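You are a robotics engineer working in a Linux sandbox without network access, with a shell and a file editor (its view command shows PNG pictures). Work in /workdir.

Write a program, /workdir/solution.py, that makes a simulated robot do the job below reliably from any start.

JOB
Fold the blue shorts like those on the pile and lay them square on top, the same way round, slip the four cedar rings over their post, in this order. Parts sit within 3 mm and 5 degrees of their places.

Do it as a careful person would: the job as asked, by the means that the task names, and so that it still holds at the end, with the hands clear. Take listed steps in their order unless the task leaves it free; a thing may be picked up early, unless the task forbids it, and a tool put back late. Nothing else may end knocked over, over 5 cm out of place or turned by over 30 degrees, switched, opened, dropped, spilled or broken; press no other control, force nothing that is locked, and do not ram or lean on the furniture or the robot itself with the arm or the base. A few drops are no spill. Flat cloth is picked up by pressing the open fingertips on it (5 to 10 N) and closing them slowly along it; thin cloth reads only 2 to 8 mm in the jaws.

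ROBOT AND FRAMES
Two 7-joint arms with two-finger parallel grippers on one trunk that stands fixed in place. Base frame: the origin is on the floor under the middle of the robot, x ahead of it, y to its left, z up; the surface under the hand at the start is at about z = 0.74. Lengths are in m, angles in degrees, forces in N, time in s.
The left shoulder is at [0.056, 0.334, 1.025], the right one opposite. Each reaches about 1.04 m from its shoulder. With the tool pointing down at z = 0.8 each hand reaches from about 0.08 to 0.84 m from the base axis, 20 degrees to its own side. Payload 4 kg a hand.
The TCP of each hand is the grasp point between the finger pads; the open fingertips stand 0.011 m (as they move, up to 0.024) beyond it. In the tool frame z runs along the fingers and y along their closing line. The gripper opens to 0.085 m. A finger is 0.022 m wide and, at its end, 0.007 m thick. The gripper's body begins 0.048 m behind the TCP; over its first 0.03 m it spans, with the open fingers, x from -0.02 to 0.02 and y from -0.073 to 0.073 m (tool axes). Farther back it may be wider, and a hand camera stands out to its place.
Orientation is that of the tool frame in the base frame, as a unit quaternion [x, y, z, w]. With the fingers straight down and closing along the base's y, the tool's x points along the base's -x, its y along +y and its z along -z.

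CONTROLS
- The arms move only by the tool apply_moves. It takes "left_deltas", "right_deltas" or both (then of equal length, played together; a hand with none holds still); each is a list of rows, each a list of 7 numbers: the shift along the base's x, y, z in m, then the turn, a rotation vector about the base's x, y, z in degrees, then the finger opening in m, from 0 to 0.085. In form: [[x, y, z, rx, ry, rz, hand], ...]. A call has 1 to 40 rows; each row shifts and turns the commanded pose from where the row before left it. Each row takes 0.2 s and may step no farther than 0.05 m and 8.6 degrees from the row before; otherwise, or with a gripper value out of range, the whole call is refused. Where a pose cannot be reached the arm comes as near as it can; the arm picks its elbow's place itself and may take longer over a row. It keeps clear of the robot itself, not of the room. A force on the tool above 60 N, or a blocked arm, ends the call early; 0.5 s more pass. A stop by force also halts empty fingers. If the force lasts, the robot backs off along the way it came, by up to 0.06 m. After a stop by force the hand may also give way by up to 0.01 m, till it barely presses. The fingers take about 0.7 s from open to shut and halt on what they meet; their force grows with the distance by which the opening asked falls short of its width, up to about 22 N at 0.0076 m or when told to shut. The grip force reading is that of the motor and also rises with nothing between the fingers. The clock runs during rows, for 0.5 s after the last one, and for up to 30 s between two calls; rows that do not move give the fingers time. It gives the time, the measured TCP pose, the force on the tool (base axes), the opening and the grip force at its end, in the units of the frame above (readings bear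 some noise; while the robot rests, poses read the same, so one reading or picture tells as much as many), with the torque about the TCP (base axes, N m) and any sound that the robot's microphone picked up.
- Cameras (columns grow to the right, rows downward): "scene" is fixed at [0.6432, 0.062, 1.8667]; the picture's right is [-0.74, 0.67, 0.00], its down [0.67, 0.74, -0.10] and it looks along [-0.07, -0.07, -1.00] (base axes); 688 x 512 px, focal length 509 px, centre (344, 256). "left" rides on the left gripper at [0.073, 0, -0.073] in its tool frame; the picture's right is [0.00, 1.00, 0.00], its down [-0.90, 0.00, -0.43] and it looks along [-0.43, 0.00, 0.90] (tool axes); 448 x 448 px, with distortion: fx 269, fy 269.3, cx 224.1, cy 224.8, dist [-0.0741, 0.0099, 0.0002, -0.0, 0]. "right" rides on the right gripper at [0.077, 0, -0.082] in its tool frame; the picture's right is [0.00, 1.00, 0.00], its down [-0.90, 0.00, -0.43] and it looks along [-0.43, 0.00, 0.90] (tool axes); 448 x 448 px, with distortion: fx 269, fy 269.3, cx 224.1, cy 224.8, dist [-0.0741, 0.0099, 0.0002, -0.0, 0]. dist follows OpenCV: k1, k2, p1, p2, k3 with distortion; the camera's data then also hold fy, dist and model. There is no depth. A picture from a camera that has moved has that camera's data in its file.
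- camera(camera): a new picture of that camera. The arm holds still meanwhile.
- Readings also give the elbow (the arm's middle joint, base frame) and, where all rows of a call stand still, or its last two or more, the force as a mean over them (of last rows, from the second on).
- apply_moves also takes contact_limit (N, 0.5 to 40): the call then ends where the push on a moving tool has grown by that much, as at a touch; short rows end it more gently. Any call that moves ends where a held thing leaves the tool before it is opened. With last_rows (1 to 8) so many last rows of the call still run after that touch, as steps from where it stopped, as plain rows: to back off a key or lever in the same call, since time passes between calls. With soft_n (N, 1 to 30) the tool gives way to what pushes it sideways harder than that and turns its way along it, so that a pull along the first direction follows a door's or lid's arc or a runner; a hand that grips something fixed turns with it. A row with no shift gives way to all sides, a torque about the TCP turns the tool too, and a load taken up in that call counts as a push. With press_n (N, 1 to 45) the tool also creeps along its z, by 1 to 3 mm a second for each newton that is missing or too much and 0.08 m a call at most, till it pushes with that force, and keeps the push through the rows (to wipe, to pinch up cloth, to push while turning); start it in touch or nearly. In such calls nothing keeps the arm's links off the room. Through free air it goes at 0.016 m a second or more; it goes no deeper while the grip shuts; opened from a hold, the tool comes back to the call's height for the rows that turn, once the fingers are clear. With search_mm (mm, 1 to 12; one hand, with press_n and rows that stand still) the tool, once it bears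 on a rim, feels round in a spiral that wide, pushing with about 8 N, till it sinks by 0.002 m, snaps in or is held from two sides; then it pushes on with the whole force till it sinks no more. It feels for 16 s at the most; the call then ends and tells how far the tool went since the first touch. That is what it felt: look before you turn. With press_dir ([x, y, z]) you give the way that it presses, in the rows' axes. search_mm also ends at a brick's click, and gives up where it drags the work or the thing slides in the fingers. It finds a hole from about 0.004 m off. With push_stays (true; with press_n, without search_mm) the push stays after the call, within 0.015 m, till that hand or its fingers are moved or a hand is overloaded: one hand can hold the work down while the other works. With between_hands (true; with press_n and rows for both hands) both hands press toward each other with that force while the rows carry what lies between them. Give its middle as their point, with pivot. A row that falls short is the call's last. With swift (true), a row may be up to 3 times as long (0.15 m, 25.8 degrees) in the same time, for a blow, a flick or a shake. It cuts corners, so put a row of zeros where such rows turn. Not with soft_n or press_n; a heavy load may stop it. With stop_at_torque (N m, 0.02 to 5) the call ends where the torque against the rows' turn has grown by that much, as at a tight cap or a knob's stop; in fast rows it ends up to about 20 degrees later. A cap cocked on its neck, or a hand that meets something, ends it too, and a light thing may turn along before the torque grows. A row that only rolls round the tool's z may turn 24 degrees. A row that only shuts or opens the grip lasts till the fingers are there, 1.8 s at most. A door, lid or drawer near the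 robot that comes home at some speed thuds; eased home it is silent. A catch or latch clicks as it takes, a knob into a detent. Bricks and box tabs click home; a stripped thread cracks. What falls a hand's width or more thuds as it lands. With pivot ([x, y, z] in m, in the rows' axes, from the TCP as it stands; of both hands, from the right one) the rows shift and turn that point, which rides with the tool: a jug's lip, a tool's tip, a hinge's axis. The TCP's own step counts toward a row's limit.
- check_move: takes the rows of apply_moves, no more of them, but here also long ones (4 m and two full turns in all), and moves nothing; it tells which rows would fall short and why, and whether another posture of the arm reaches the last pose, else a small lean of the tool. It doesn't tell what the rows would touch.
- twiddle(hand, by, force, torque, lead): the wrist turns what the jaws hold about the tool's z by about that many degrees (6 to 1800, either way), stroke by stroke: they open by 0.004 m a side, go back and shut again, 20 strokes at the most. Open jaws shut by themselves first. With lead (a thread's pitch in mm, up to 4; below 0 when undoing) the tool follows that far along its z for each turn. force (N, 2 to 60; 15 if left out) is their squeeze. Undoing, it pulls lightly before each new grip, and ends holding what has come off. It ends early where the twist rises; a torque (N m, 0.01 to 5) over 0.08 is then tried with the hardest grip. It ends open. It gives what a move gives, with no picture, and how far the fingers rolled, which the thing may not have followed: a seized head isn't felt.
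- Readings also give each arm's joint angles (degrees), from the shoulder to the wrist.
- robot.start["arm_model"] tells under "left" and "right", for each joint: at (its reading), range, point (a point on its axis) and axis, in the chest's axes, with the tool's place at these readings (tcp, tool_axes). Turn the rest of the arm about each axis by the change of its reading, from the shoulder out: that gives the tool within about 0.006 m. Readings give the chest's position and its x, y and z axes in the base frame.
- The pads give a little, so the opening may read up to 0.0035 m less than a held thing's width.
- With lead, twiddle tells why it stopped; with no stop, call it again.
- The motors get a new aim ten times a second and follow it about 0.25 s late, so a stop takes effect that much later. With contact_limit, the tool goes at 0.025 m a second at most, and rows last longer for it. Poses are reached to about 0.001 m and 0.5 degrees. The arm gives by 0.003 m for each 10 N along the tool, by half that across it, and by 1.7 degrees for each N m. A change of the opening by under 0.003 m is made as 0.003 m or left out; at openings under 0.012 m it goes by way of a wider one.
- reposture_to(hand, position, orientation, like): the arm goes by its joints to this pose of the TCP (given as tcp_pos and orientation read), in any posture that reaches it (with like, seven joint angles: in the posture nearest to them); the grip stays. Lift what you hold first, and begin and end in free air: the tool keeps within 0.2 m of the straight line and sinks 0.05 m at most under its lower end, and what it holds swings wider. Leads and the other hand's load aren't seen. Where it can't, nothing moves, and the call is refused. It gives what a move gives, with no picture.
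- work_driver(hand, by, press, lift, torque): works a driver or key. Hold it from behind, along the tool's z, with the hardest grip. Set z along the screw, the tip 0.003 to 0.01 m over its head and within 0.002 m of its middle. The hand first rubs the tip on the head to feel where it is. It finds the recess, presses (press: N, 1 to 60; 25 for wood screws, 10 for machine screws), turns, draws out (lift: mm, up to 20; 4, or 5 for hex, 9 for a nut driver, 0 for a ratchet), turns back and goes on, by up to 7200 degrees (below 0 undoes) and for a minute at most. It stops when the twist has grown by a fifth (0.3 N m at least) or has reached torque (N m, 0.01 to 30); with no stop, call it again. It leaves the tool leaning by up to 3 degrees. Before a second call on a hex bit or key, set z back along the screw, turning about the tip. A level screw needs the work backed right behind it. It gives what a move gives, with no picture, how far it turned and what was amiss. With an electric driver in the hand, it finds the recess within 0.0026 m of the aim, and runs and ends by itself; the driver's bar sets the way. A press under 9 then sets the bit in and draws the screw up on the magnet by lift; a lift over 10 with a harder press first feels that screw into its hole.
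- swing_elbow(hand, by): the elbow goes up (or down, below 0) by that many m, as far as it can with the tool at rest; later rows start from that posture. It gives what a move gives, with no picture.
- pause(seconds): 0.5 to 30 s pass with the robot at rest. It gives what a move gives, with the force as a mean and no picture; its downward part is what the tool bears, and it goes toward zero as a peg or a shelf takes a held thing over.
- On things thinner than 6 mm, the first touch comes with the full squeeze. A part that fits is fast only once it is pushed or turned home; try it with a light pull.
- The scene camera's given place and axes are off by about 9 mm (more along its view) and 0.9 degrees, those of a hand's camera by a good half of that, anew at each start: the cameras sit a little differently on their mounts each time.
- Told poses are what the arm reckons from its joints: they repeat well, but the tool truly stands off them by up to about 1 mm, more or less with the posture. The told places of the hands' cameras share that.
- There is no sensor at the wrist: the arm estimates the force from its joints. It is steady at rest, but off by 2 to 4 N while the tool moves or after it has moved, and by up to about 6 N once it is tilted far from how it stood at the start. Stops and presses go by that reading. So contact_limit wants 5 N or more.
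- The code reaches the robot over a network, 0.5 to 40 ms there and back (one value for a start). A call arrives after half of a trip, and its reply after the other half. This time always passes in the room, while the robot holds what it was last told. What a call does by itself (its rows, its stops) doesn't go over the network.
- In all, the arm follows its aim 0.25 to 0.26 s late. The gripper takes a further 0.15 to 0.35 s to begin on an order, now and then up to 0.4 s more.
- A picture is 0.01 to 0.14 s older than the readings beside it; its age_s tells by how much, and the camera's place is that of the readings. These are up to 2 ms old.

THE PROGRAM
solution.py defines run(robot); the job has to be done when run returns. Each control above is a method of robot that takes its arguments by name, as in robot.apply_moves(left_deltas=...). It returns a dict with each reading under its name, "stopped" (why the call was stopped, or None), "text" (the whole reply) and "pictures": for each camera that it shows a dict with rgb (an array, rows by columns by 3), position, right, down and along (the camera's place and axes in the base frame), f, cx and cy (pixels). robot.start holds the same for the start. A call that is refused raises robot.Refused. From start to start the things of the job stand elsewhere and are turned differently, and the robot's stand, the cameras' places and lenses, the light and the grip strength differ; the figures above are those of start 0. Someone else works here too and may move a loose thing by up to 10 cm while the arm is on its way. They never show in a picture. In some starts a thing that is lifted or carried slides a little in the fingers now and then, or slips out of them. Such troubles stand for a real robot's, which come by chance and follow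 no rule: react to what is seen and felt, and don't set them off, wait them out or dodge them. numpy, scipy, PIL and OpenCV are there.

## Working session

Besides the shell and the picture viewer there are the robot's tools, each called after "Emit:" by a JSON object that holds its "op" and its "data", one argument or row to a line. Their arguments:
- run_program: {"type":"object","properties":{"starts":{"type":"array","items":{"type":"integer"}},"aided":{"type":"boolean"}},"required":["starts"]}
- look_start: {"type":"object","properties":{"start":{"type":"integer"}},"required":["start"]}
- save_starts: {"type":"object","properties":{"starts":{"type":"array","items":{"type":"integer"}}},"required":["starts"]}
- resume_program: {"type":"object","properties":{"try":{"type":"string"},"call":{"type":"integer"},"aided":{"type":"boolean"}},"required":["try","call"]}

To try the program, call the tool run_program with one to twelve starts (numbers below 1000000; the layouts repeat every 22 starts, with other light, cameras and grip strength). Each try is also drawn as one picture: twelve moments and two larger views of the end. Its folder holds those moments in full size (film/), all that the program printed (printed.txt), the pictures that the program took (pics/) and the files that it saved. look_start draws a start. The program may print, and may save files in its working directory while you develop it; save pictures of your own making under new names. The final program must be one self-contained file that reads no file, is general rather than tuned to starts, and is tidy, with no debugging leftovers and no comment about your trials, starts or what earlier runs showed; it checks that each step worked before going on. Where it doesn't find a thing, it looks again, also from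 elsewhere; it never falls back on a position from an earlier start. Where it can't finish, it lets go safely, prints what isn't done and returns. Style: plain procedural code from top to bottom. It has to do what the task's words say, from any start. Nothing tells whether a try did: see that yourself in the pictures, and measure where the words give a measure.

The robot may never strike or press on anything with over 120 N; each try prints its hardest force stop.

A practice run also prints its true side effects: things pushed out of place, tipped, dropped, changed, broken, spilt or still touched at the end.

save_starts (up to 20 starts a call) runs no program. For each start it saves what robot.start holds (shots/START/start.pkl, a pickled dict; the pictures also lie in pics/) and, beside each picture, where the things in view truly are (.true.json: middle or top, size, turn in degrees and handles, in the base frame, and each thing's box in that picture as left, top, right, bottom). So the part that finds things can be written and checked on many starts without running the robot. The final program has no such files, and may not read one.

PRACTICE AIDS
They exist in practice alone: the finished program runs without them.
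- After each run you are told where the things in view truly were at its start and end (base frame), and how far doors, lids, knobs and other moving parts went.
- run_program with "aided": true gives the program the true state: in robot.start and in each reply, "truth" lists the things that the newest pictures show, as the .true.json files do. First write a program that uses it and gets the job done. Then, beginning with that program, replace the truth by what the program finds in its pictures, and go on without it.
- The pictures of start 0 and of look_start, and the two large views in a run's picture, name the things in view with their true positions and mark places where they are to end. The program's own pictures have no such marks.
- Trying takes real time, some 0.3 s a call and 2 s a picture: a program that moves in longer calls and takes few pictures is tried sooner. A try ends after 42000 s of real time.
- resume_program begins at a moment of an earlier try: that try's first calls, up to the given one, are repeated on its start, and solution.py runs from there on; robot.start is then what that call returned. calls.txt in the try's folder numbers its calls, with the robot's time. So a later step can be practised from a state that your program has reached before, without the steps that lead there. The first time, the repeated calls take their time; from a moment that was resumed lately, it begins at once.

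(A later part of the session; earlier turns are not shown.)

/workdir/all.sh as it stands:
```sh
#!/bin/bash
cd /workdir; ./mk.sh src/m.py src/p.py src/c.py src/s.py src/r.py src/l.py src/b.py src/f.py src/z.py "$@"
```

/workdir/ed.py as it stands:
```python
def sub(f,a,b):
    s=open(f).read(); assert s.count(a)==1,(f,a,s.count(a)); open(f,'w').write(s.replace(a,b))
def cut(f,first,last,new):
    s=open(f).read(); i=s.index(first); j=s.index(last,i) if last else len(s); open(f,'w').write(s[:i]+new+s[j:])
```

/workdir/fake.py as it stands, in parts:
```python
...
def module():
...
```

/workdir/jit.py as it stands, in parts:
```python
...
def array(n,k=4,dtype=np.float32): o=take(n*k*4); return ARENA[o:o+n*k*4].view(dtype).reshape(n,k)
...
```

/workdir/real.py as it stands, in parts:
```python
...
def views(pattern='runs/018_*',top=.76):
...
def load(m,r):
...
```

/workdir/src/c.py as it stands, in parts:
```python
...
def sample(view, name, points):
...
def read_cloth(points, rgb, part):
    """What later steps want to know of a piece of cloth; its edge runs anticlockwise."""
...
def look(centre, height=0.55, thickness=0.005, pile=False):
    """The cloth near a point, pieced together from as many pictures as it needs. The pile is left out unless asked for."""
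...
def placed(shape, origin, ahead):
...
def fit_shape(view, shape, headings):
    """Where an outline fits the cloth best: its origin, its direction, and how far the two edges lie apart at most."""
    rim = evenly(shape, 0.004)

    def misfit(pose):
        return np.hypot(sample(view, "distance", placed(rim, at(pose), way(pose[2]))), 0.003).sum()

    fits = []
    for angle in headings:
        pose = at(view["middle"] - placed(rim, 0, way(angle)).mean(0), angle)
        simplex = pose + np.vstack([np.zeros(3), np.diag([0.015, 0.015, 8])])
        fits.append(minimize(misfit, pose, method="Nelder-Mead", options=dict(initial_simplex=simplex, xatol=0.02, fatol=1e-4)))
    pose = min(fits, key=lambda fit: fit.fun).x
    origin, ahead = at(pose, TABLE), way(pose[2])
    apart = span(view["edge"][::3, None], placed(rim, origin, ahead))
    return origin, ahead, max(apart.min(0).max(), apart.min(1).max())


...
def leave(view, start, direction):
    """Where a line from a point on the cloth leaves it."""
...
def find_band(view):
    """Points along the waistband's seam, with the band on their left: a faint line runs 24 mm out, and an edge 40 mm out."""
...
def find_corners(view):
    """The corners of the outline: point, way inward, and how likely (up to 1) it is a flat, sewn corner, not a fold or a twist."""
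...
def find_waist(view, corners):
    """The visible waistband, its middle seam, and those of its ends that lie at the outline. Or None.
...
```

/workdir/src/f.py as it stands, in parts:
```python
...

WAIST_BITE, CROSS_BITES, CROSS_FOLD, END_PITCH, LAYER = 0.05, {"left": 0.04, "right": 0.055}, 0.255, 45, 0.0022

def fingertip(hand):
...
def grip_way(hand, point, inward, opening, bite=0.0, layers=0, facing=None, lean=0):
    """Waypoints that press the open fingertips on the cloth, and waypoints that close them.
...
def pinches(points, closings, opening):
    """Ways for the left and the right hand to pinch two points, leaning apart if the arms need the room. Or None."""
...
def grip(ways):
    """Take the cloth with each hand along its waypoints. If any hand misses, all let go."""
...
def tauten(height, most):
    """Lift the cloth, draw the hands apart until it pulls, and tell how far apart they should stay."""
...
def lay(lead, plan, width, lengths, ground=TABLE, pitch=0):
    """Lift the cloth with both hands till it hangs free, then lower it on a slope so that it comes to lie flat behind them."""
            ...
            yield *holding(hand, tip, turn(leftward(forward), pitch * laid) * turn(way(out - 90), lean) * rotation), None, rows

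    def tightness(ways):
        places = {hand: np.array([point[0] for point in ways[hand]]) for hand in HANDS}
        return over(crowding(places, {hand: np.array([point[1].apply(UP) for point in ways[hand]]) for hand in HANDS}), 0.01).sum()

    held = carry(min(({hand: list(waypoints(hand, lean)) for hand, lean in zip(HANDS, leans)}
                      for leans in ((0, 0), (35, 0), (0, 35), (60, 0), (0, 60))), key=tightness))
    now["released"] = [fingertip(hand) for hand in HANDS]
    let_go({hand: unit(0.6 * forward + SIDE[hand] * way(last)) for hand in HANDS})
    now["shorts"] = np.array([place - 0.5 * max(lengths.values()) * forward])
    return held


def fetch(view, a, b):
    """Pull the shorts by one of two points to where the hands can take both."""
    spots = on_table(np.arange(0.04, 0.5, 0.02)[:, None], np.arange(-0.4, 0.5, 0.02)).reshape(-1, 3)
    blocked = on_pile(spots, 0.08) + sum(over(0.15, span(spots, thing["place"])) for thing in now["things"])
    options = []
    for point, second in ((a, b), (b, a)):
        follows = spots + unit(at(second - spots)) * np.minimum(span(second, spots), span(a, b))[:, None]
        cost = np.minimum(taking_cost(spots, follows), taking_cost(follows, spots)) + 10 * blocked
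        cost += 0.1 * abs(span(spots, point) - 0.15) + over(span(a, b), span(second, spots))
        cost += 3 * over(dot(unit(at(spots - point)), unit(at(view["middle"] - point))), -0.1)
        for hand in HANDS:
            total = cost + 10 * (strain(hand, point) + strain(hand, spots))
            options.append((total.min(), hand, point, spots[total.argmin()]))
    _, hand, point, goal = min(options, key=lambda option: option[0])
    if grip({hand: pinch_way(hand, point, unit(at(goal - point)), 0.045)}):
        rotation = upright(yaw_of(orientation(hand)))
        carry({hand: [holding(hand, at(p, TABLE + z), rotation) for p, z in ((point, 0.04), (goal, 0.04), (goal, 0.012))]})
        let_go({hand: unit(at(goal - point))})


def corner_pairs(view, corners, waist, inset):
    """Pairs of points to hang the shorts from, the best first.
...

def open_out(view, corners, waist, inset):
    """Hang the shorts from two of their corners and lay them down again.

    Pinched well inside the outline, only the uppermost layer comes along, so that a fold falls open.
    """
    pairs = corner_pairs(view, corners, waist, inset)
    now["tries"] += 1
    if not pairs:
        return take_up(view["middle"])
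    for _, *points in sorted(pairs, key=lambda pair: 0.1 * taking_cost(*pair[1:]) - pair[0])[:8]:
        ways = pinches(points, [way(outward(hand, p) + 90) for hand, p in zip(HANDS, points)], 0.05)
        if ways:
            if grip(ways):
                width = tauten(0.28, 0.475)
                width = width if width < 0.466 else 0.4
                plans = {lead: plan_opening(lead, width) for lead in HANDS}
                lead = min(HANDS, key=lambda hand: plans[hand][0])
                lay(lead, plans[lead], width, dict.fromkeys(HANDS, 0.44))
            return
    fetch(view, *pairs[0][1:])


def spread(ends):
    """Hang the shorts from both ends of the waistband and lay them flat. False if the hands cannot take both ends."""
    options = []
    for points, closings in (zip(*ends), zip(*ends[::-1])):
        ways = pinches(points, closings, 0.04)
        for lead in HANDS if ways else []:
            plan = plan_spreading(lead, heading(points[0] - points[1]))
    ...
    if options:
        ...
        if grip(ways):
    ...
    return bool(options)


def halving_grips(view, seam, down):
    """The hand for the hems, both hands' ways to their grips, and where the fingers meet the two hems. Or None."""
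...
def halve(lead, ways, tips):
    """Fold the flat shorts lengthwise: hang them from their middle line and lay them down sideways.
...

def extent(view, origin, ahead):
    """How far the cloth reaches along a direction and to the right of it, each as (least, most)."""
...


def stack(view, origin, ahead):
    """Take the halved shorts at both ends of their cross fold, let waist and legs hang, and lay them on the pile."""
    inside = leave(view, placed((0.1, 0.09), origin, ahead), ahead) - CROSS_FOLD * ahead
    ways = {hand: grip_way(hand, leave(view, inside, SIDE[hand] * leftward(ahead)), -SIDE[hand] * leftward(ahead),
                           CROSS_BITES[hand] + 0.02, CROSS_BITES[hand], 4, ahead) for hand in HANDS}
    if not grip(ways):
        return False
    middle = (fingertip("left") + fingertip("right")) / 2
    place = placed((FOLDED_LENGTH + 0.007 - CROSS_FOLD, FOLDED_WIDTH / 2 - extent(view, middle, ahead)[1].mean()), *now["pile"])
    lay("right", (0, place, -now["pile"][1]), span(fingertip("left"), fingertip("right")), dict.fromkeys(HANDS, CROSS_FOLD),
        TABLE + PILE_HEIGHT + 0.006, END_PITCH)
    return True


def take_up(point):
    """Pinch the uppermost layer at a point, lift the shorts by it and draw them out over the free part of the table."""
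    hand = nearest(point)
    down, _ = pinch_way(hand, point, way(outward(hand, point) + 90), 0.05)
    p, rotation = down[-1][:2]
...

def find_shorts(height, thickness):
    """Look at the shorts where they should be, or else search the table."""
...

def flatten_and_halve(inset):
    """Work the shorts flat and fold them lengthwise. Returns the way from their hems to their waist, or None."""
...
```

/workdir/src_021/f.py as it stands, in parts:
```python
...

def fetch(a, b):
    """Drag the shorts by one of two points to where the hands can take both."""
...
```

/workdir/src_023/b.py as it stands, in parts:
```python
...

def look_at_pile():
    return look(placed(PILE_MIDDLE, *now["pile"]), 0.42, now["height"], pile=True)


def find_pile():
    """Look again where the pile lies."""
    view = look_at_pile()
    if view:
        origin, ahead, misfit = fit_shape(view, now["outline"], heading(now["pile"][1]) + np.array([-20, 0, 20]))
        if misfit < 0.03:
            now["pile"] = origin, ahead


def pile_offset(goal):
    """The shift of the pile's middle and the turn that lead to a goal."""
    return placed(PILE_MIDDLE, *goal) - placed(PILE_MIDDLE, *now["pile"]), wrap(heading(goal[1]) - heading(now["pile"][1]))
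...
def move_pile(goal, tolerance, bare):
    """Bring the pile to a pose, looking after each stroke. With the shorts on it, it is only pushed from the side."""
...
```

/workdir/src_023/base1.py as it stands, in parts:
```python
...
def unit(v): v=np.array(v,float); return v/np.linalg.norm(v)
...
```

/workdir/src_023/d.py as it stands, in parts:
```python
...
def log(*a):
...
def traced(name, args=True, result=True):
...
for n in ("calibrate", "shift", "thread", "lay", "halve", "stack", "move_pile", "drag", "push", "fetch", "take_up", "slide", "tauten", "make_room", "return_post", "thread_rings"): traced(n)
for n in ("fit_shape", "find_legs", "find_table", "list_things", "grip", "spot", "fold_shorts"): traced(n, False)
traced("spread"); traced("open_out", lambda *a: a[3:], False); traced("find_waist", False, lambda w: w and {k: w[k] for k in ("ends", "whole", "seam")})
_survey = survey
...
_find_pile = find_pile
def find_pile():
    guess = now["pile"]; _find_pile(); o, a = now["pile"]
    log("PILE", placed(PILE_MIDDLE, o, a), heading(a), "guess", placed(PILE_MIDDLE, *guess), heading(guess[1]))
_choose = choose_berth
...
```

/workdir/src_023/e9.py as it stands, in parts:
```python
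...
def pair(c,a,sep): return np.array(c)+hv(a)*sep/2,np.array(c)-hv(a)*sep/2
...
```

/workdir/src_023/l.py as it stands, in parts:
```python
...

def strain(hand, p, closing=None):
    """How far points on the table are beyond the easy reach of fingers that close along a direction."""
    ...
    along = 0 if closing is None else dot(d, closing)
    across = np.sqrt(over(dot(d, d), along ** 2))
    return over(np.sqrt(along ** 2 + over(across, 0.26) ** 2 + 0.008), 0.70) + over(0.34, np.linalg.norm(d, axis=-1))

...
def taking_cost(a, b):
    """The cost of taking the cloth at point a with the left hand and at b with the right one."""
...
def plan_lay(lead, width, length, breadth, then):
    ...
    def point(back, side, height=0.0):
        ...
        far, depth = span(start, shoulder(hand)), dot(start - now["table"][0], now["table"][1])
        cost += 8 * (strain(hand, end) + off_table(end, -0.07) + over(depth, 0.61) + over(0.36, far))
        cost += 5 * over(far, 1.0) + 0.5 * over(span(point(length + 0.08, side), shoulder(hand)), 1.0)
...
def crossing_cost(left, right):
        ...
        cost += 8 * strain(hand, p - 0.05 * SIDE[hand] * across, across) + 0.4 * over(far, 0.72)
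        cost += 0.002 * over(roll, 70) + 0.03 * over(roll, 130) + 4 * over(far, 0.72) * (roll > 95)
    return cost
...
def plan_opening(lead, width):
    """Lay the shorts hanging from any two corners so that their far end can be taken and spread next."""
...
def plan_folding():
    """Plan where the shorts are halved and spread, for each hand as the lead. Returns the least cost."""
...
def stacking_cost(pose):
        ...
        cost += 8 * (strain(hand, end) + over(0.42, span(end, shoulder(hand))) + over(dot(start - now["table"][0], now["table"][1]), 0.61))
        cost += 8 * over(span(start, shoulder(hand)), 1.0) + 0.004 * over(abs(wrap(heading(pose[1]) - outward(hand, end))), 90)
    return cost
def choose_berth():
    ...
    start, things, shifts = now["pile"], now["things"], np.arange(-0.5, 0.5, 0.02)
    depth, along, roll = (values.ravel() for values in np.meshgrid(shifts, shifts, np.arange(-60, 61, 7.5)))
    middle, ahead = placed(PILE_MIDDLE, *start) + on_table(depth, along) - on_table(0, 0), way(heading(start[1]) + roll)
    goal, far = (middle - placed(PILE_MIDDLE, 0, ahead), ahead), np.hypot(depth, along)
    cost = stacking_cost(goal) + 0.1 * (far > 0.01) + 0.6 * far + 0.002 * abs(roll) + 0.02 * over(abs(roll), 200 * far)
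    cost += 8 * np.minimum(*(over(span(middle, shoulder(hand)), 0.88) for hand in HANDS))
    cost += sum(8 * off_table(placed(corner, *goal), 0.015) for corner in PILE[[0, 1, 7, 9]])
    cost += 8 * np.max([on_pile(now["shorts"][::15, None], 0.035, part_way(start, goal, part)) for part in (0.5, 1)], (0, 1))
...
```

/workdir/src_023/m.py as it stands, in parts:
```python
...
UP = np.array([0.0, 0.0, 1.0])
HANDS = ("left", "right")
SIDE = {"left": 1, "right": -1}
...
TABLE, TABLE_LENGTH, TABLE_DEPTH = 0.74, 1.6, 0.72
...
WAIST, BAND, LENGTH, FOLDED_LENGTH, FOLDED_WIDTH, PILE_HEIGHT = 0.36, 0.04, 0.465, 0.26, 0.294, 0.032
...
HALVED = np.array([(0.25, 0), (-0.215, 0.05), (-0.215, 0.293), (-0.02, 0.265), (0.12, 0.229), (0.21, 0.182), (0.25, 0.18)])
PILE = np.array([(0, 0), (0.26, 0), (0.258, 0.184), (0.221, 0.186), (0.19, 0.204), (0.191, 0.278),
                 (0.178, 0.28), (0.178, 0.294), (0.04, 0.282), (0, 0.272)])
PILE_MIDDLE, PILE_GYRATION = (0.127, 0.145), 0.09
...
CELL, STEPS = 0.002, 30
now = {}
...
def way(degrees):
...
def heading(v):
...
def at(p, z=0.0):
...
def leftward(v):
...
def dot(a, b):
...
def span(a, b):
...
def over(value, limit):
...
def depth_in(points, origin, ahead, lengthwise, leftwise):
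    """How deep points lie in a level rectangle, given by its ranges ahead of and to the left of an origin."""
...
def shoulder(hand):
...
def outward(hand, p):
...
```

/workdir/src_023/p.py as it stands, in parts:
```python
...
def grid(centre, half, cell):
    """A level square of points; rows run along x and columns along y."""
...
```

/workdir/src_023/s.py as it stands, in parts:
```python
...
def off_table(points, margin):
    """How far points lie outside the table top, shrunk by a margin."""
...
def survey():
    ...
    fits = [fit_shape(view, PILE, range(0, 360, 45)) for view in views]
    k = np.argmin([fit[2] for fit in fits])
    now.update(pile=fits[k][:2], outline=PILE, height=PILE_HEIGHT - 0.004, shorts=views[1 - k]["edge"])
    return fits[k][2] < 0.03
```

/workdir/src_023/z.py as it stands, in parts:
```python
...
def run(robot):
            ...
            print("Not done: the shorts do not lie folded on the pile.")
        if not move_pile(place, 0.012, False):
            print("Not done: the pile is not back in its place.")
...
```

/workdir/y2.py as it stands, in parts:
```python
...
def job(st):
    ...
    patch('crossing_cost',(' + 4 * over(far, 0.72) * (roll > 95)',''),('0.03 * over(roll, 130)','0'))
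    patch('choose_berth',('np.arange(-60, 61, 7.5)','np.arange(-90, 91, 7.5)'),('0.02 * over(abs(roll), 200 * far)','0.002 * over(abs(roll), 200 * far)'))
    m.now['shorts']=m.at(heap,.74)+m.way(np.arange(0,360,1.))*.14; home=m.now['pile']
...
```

View /workdir/v/a.png

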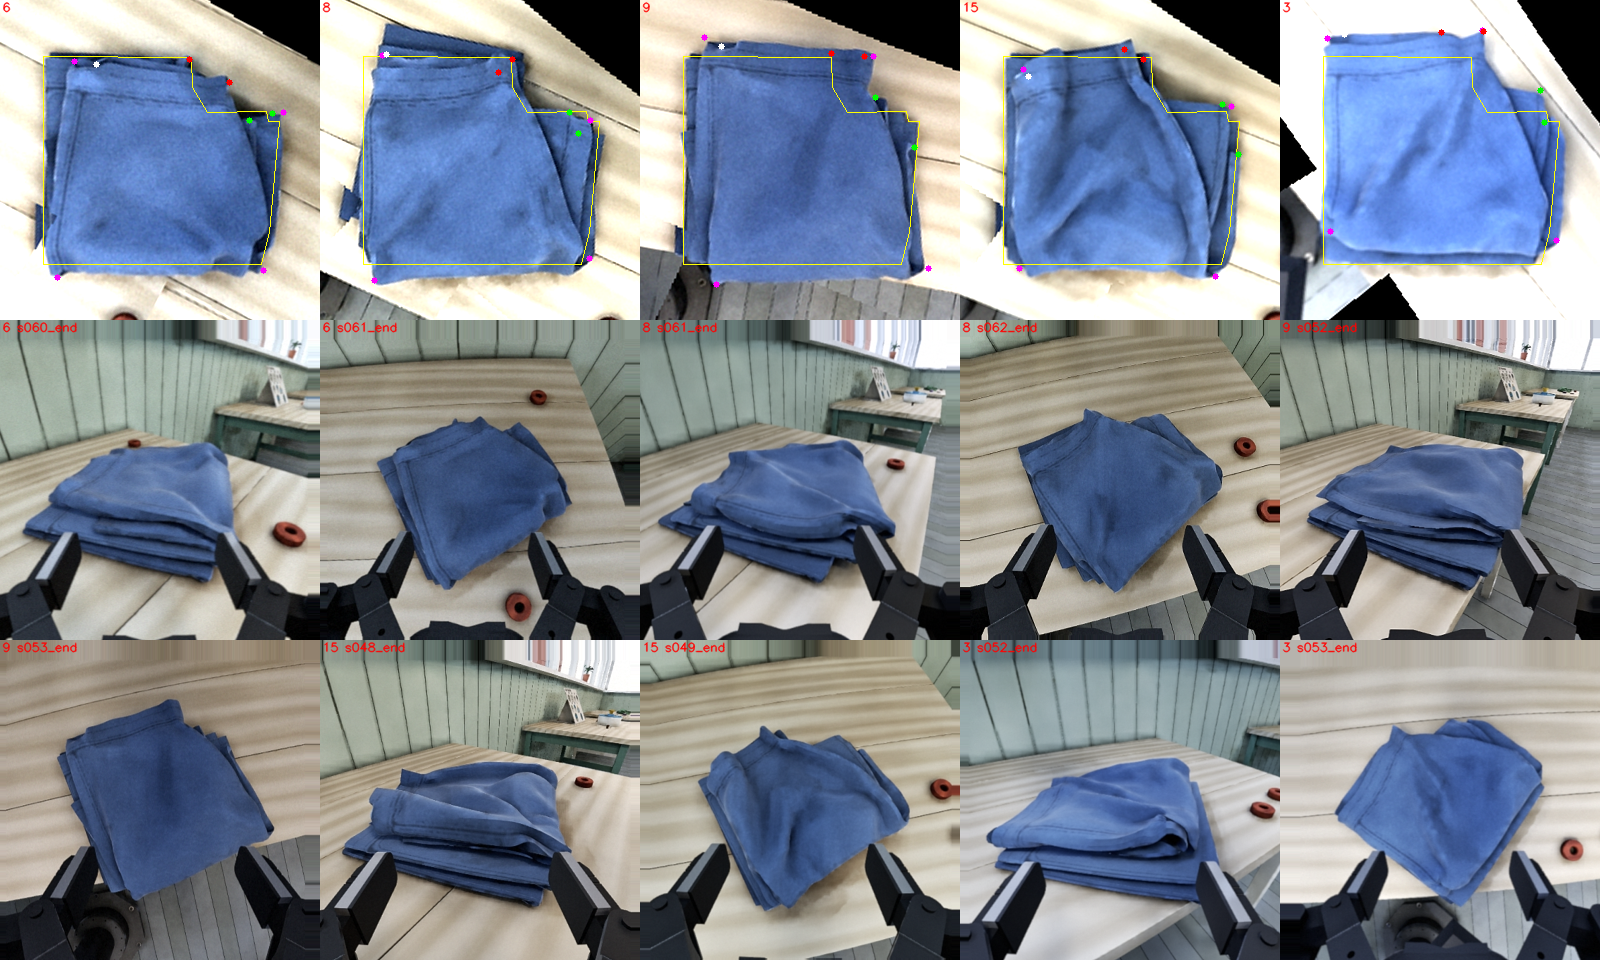

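```bash
cd /workdir && export OMP_NUM_THREADS=1 && python3 - <<'E'
from ed import *
# fits
sub('src/c.py','its origin, its direction, and how far the two edges lie apart at most.','its origin, its direction, and how far the two edges lie apart at each point.')
sub('src/c.py','return origin, ahead, max(apart.min(0).max(), apart.min(1).max())','return origin, ahead, np.r_[apart.min(0), apart.min(1)]')
sub('src/s.py','k = np.argmin([fit[2] for fit in fits])','k = np.argmin([fit[2].max() for fit in fits])')
sub('src/s.py','return fits[k][2] < 0.03','return np.percentile(fits[k][2], 90) < 0.015')
cut('src/b.py','def look_at_pile','def pile_offset','''def look_at_pile():
    return look(placed(PILE_MIDDLE, *now["pile"]), 0.5, now["height"], pile=True)


def find_pile():
    """Look again where the pile lies, and return the view."""
    view = look_at_pile()
    if view:
        origin, ahead, apart = fit_shape(view, now["outline"], heading(now["pile"][1]) + np.array([-20, 0, 20]))
        if np.median(apart) < 0.008:
            now["pile"] = origin, ahead
    return view


''')
sub('src/z.py','move_pile(place, 0.012, False)','move_pile(place, 0.007, False)')
# planning
sub('src/l.py','''def strain(hand, p, closing=None):''','''def behind_trunk(hand, p):
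    """How far points lie where the arm would have to reach through the robot's own trunk."""
    d = p - shoulder(hand)
    return over(-0.3 * SIDE[hand] * d[..., 1], d[..., 0])


def strain(hand, p, closing=None):''')
sub('src/l.py','''    across = np.sqrt(over(dot(d, d), along ** 2))
    return over(np.sqrt(along ** 2 + over(across, 0.26) ** 2 + 0.008), 0.70) + over(0.34, np.linalg.norm(d, axis=-1))''',
'''    across = np.sqrt(over(dot(d, d), along ** 2))
    return over(np.sqrt(along ** 2 + over(across, 0.26) ** 2 + 0.008), 0.70) + over(0.34, span(d, 0)) + behind_trunk(hand, p)''')
sub('src/l.py','over(depth, 0.61) + over(0.36, far))','over(depth, 0.61) + over(0.36, far) + behind_trunk(hand, start))')
sub('src/l.py',' + 0.03 * over(roll, 130) + 4 * over(far, 0.72) * (roll > 95)','')
sub('src/l.py','np.arange(-60, 61, 7.5)','np.arange(-90, 91, 7.5)')
sub('src/l.py','0.02 * over(abs(roll), 200 * far)','0.002 * over(abs(roll), 200 * far)')
sub('src/l.py','cost += 8 * over(span(start, shoulder(hand)), 1.0) + 0.004','cost += 8 * (over(span(start, shoulder(hand)), 1.0) + behind_trunk(hand, start))\n        cost += 0.004')
sub('src/l.py','sum(8 * off_table(placed(corner, *goal), 0.015)','sum(16 * off_table(placed(corner, *goal), 0.015)')
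# cloth
sub('src/f.py','0.055}, 0.255, 45','0.055}, 0.25, 45')
sub('src/f.py','''    now["released"] = [fingertip(hand) for hand in HANDS]
''','''    now["released"] = [fingertip(hand) for hand in HANDS]
    held = held and span(np.mean(now["released"], 0), place) < 0.04
''')
cut('src/f.py','def open_out','def spread','''def open_out(pairs):
    """Hang the shorts from one of these pairs of points and lay them down again.

    Pinched well inside the outline, only the uppermost layer comes along, so that a fold falls open.
    """
    for _, *points in sorted(pairs, key=lambda pair: 0.1 * taking_cost(*pair[1:]) - pair[0])[:8]:
        ways = pinches(points, [way(outward(hand, p) + 90) for hand, p in zip(HANDS, points)], 0.05)
        if ways:
            if grip(ways):
                width = tauten(0.28, 0.475)
                width = width if width < 0.466 else 0.4
                plans = {lead: plan_opening(lead, width) for lead in HANDS}
                lead = min(HANDS, key=lambda hand: plans[hand][0])
                lay(lead, plans[lead], width, dict.fromkeys(HANDS, 0.44))
            return
    fetch(*pairs[0][1:])


''')
sub('src/f.py','def fetch(view, a, b):','def fetch(a, b):')
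sub('src/f.py','unit(at(view["middle"] - point))','unit(at(now["shorts"].mean(0) - point))')
cut('src/f.py','def stack','def take_up','''def stack(view, origin, ahead):
    """Take the halved shorts at both ends of their cross fold, let waist and legs hang, and lay them on the pile.

    Returns None after a missed grip, else whether both hands brought the fold to its place.
    """
    inside = placed((0, 0.13), origin, ahead)
    ways = {hand: grip_way(hand, leave(view, inside, SIDE[hand] * leftward(ahead)), -SIDE[hand] * leftward(ahead),
                           CROSS_BITES[hand] + 0.02, CROSS_BITES[hand], 4, ahead) for hand in HANDS}
    if not grip(ways):
        return None
    middle = (fingertip("left") + fingertip("right")) / 2
    sides = np.percentile((view["edge"] - middle) @ -leftward(ahead), (1, 99))
    place = placed((FOLDED_LENGTH + 0.01 - CROSS_FOLD, FOLDED_WIDTH / 2 - 0.008 - sides.mean()), *now["pile"])
    return lay("right", (0, place, -now["pile"][1]), span(fingertip("left"), fingertip("right")),
               dict.fromkeys(HANDS, CROSS_FOLD), TABLE + PILE_HEIGHT + 0.006, END_PITCH)


''')
cut('src/f.py','def extent','def stack','')
cut('src/f.py','def flatten_and_halve',None,'''def flatten_and_halve():
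    """Work the shorts flat and fold them lengthwise. Returns the way from their hems to their waist, or None."""
    spreads = tangled = 0
    while now["steps"] < STEPS:
        small = len(now["shorts"]) > 1 and np.ptp(now["shorts"], axis=0).max() < 0.36
        view = find_shorts(0.33 if small else 0.48, 0.012 if small else 0.005)
        now["steps"] += 1
        if view is None or view["area"] < 0.035:
            take_up((view["middle"] if view else placed(PILE_MIDDLE, *now["pile"])) + at(now["dice"].normal(0, 0.01, 3)))
            continue
        corners = find_corners(view)
        waist = find_waist(view, corners)
        whole = waist and waist["whole"]
        grips = whole and waist["seam"] and view["area"] > 0.185 and halving_grips(view, *waist["seam"])
        if grips:
            ahead = halve(*grips)
            if ahead is not None:
                return ahead
        elif whole and spreads < 3:
            if not spread(waist["ends"]):
                fetch(*(point for point, _ in waist["ends"]))
            spreads += 1
        else:
            spreads, tangled = 0, (tangled + 1) * (view["area"] < 0.125)
            pairs = corner_pairs(view, corners, waist, 0.05 if tangled % 5 == 3 else 0.024)
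            if pairs and tangled % 5 < 4:
                open_out(pairs)
            else:
                take_up(pairs[0][1] if pairs else view["middle"])
            now["tries"] += 1
    return None


def lies_neatly(bare):
    """Whether the shorts on the pile show their waistband along its far side, and nothing sticks out. Notes the new outline."""
    view = look(placed(PILE_MIDDLE, *now["pile"]), 0.5, PILE_HEIGHT + 0.01, pile=True)
    if view is None:
        return False
    axes = np.array([now["pile"][1], -leftward(now["pile"][1])]).T
    outline, band = (view["edge"] - now["pile"][0]) @ axes, find_band(view)
    beyond = np.minimum(np.max(np.c_[-outline, outline - (FOLDED_LENGTH, FOLDED_WIDTH)], 1), sample(bare, "distance", view["edge"]))
    now.update(outline=outline, height=PILE_HEIGHT + 0.01)
    return beyond.max() < 0.022


def fold_and_stack(ahead):
    """Put the halved shorts on the pile and judge them there. What is not neat is opened out again while there is time."""
    now["steps"] += 1
    for attempt in range(3):
        view = find_shorts(0.44, 0.008)
        if view is None:
            return False
        origin, ahead, apart = fit_shape(view, HALVED, [heading(ahead)])
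        if apart.max() > (0.051 if now["steps"] < STEPS - 4 else 0.08):
            upper_side = placed([(0.205, 0.135), (-0.165, 0.225)], origin, ahead)
            if sample(view, "distance", upper_side).max() < -0.02:
                open_out([(0, *upper_side), (0, *upper_side[::-1])])
            return False
        bare = find_pile()
        laid = stack(view, origin, ahead)
        if laid is not None:
            if lies_neatly(bare) and laid:
                return True
            if now["steps"] < STEPS - 8:
                now.update(outline=PILE, height=PILE_HEIGHT - 0.004)
                take_up(placed((FOLDED_LENGTH - 0.035, 0.15), *now["pile"]))
            else:
                now["steps"] = STEPS
            return False
    return False


def fold_shorts():
    """Work the shorts from a heap to the pile. Each step is judged by the next look, and a bad one is undone."""
    now.update(steps=0, tries=0, released=[UP], dice=np.random.default_rng(0))
    plan_folding()
    while now["steps"] < STEPS:
        ahead = flatten_and_halve()
        if ahead is not None and fold_and_stack(ahead):
            return True
    return False
''')
sub('src/d.py','for n in ("fit_shape", "find_legs"','traced("fit_shape", False, lambda r: [r[0], r[1], r[2].max(), np.median(r[2])])\nfor n in ("find_legs"')
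sub('src/d.py','traced("open_out", lambda *a: a[3:], False)','traced("open_out", lambda a: a[:1], False)')
sub('src/d.py','guess = now["pile"]; _find_pile(); o, a','guess = now["pile"]; v = _find_pile(); o, a')
sub('src/d.py','"guess", placed(PILE_MIDDLE, *guess), heading(guess[1]))','"guess", placed(PILE_MIDDLE, *guess), heading(guess[1])); return v')
E
./all.sh; cat plans.py | head -30; cat > y5.py <<'E'
# checks on the packets seen so far
import sys,re,glob,cv2,numpy as np,real
from fake import module
m=module(); np.set_printoptions(precision=3,suppress=True)
for d in sorted(glob.glob('runs/02[3-9]_*')):
    L=open(d+'/log.txt').read().split('\n'); V={r['k']:r for r in real.views(d,9) } if False else None
    for i,l in enumerate(L):
        if l.startswith('PILEPOSE'):
            o,a=[np.array(eval(x)) for x in re.findall(r'\[.*?\]',l)]; m.now['pile']=(o,a)
            ks=[int(x.split()[1]) for x in L[:i] if x.startswith('VIEW')]
            def view(k):
                z=np.load(f'{d}/v{k:02d}.npz'); P=m.grid(z['origin']+[.6,.6,0],.6,m.CELL); return m.read_cloth(P,z['rgb'].astype(np.float32),z['mask']>0)
            v,b=view(ks[-1]),view(ks[-2]); ax=np.array([a,-m.leftward(a)]).T; out=(v['edge']-o)@ax
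            bey=np.minimum(np.max(np.c_[-out,out-(.26,.294)],1),m.sample(b,'distance',v['edge'])); band=m.find_band(v)
            s=cv2.GaussianBlur(v['shade'],(0,0),1.5); g=np.hypot(*np.gradient(s)); P=m.placed(np.stack(np.meshgrid(np.arange(.03,.2,.004),np.arange(.05,.19,.004)),-1),o,a)
            print(d[5:],'ext',out.min(0),out.max(0),'beyond',round(bey.max(),3),out[bey.argmax()],'band',band is not None and ((band[[0,-1]]-o)@ax).round(3).tolist(),'rough',m.sample(dict(v,g=g),'g',P).mean().round(4))
E
python3 y5.py
```

```text
import sys,numpy as np,cv2,pickle,time
from fake import module,truth0,Fake
from world import TAB,PILES
from multiprocessing import Pool
FLAT=np.array([(0,-.178),(.04,-.185),(.26,-.27),(.46,-.285),(.46,-.03),(.28,0),(.46,.03),(.46,.285),(.26,.27),(.04,.185),(0,.178)])
def setup(st):
    m=module(); m.begin(Fake(st)); T=truth0(st); a,d=TAB[st]; A=m.way(a); L=m.leftward(A); heap=m.at(np.array([t for t in T if t['name']=='blue shorts'][0]['centre']))
    m.now.update(table=(m.at(A*d+L*(heap@L),.74),A),pile=(m.at(np.r_[PILES[st][0][:2],0],.74),m.way(PILES[st][1])),things=[]); return m,heap
def job(st):
    m,heap=setup(st); im=np.full((270,330,3),255,np.uint8); S=170; t=time.time()
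    px=lambda P: np.round(np.c_[165-np.atleast_2d(P)[:,1]*S,245-np.atleast_2d(P)[:,0]*S]).astype(np.int32)
    def poly(P,c): cv2.polylines(im,[px(P)],True,c,1,cv2.LINE_AA)
    poly(np.array([m.on_table(u,v) for u,v in ((0,-.8),(0,.8),(.72,.8),(.72,-.8))]),(0,0,0)); poly(m.placed(m.PILE,*m.now['pile']),(200,0,0))
    for h in m.HANDS: cv2.circle(im,tuple(px(m.shoulder(h))[0]),int(.95*S),(200,200,200)); cv2.circle(im,tuple(px(m.shoulder(h))[0]),3,(0,0,0),-1)
    m.now['shorts']=m.at(heap,.74)+m.way(np.arange(0,360,1.))*[.14,.14,0]+np.outer(m.way(np.arange(0,360,1.))@m.leftward(m.now['table'][1]),m.leftward(m.now['table'][1]))*.025; poly(m.now['shorts'],(150,150,150))
    home=m.now['pile']; B=m.now['pile']=m.choose_berth(); m.plan_folding(); H=m.now['halving']; Sp=m.now['spreading']; Op={h:m.plan_opening(h,.45) for h in m.HANDS}
    c,p,f=min(Sp.values(),key=lambda x:x[0]); poly(m.placed(FLAT,p,-f),(0,150,0))
    lead=min(m.HANDS,key=lambda h:m.halving_cost(h,p+.02*f,p-.42*f)+H[h][0]); hc=m.halving_cost(lead,p+.02*f,p-.42*f); c,p,f=H[lead]; a=m.way(m.heading(f)-90+6); strip=m.placed(m.HALVED,p+.027*m.leftward(a),a); poly(strip,(0,0,255)); poly(m.placed(m.PILE,*B),(255,150,0))
    cv2.putText(im,f"{st} hems {lead}",(5,15),0,.5,(0,0,0))
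    return im,' | '.join([f'{st:2d}']+[f"{n} "+' '.join(f"{h[0]}{D[h][0]:.2f}" for h in D) for n,D in (('half',H),('spread',Sp),('open',Op))])+f" | hgrip {hc:.2f} cross {m.crossing_cost(p,p-.24*m.leftward(a)*-1*-1):.2f} stack {m.stacking_cost(B):.2f} move {m.span(m.placed(m.PILE_MIDDLE,*B),m.placed(m.PILE_MIDDLE,*home)):.2f} {m.wrap(m.heading(B[1])-PILES[st][1]):.0f} cpu {time.time()-t:.1f}"
if __name__=='__main__':
  with Pool(2) as p: R=p.map(job,map(int,sys.argv[1:]))
  ims=[r[0] for r in R]; print(*[r[1] for r in R],sep='\n')
  while len(ims)%4: ims.append(ims[0]*0+255)
  cv2.imwrite('v/a.png',np.vstack([np.hstack(ims[k:k+4]) for k in range(0,len(ims),4)]))
023_start15 ext [-0.017 -0.009] [0.277 0.294] beyond 0.015 [0.277 0.153] band [[0.215, 0.046], [0.231, 0.138]] rough 0.0264
023_start20 ext [-0.004 -0.053] [0.362 0.303] beyond 0.101 [ 0.362 -0.01 ] band [[0.284, 0.172], [0.261, 0.234]] rough 0.023
023_start3 ext [-0.002 -0.009] [0.289 0.302] beyond 0.029 [0.289 0.194] band [[0.235, 0.011], [0.257, 0.192]] rough 0.0145
023_start6 ext [-0.014 -0.01 ] [0.263 0.298] beyond 0.01 [-0.013  0.015] band [[0.211, 0.084], [0.2, 0.17]] rough 0.0119
023_start8 ext [-0.025 -0.029] [0.299 0.299] beyond 0.025 [-0.025  0.023] band [[0.204, 0.026], [0.22, 0.159]] rough 0.0123
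023_start9 ext [-0.026 -0.011] [0.278 0.299] beyond 0.019 [-0.026  0.038] band [[0.245, 0.076], [0.228, 0.221]] rough 0.0102
```

```bash
cd /workdir && export OMP_NUM_THREADS=1 && python3 - <<'E'
from ed import *
cut('src/f.py','def lies_neatly','def fold_and_stack','''def lies_neatly(bare):
    """Whether the shorts on the pile are smooth, show their waistband along its far side, and stick out nowhere."""
    view = look(placed(PILE_MIDDLE, *now["pile"]), 0.5, PILE_HEIGHT + 0.01, pile=True)
    band = find_band(view) if view else None
    if band is None:
        return False
    outline, band = ((points - now["pile"][0]) @ np.c_[now["pile"][1], -leftward(now["pile"][1])] for points in (view["edge"], band))
    now.update(outline=outline, height=PILE_HEIGHT + 0.01)
    beyond = np.minimum(np.c_[-outline, outline - (FOLDED_LENGTH, FOLDED_WIDTH)].max(1), sample(bare, "distance", view["edge"]))
    slopes = np.hypot(*np.gradient(cv2.GaussianBlur(view["shade"], (0, 0), 1.5)))
    creases = slopes[depth_in(view["points"], *now["pile"], (0.03, 0.2), (-0.19, -0.05)) > 0].mean()
    return max(beyond.max() / 0.019, creases / 0.02, abs(band[:, 0].mean() + BAND - FOLDED_LENGTH) / 0.021) < 1 + now["steps"] / 50


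''')
sub('src/f.py','''        bare = find_pile()
        laid = stack(view, origin, ahead)
''','''        bare = find_pile()
        laid = stack(view, origin, ahead) if bare else None
''')
E
./all.sh; time python3 plans.py 0 1 2 3 4 5 7 10 13 14 16 20
```

```text
 0 | half l0.05 r0.01 | spread l0.16 r0.12 | open l0.21 r0.23 | hgrip 0.00 cross 0.02 stack 0.00 move 0.16 22 cpu 20.3
 1 | half l0.08 r0.03 | spread l0.23 r0.18 | open l0.27 r0.31 | hgrip 0.02 cross 0.06 stack 0.01 move 0.18 52 cpu 13.8
 2 | half l0.41 r0.36 | spread l0.87 r1.02 | open l1.24 r1.18 | hgrip 0.15 cross 0.31 stack 0.04 move 0.26 -52 cpu 18.6
 3 | half l0.14 r0.42 | spread l0.61 r1.11 | open l1.33 r0.82 | hgrip 0.08 cross 0.12 stack 0.25 move 0.26 52 cpu 25.5
 4 | half l0.15 r0.05 | spread l0.28 r0.23 | open l0.34 r0.36 | hgrip 0.02 cross 0.06 stack 0.00 move 0.12 0 cpu 18.2
 5 | half l0.09 r0.01 | spread l0.18 r0.19 | open l0.29 r0.25 | hgrip 0.04 cross 0.15 stack 0.00 move 0.00 22 cpu 18.7
 7 | half l0.30 r0.15 | spread l0.64 r0.76 | open l0.90 r0.88 | hgrip 0.08 cross 0.31 stack 0.00 move 0.18 -45 cpu 20.4
10 | half l0.13 r0.36 | spread l0.60 r1.08 | open l1.41 r0.88 | hgrip 0.08 cross 0.08 stack 0.00 move 0.44 52 cpu 20.6
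13 | half l0.42 r0.36 | spread l0.77 r1.04 | open l1.26 r1.04 | hgrip 0.09 cross 0.37 stack 0.08 move 0.26 -75 cpu 12.3
14 | half l0.29 r0.13 | spread l0.67 r0.72 | open l0.84 r0.88 | hgrip 0.07 cross 0.39 stack 0.00 move 0.07 -45 cpu 17.0
16 | half l0.04 r0.01 | spread l0.14 r0.07 | open l0.16 r0.21 | hgrip 0.00 cross 0.03 stack 0.00 move 0.10 8 cpu 14.2
20 | half l0.18 r0.48 | spread l0.77 r1.23 | open l1.53 r1.08 | hgrip 0.08 cross 0.16 stack 0.00 move 0.22 60 cpu 28.0
real	2m8.040s
user	3m42.248s
sys	0m3.927s
```

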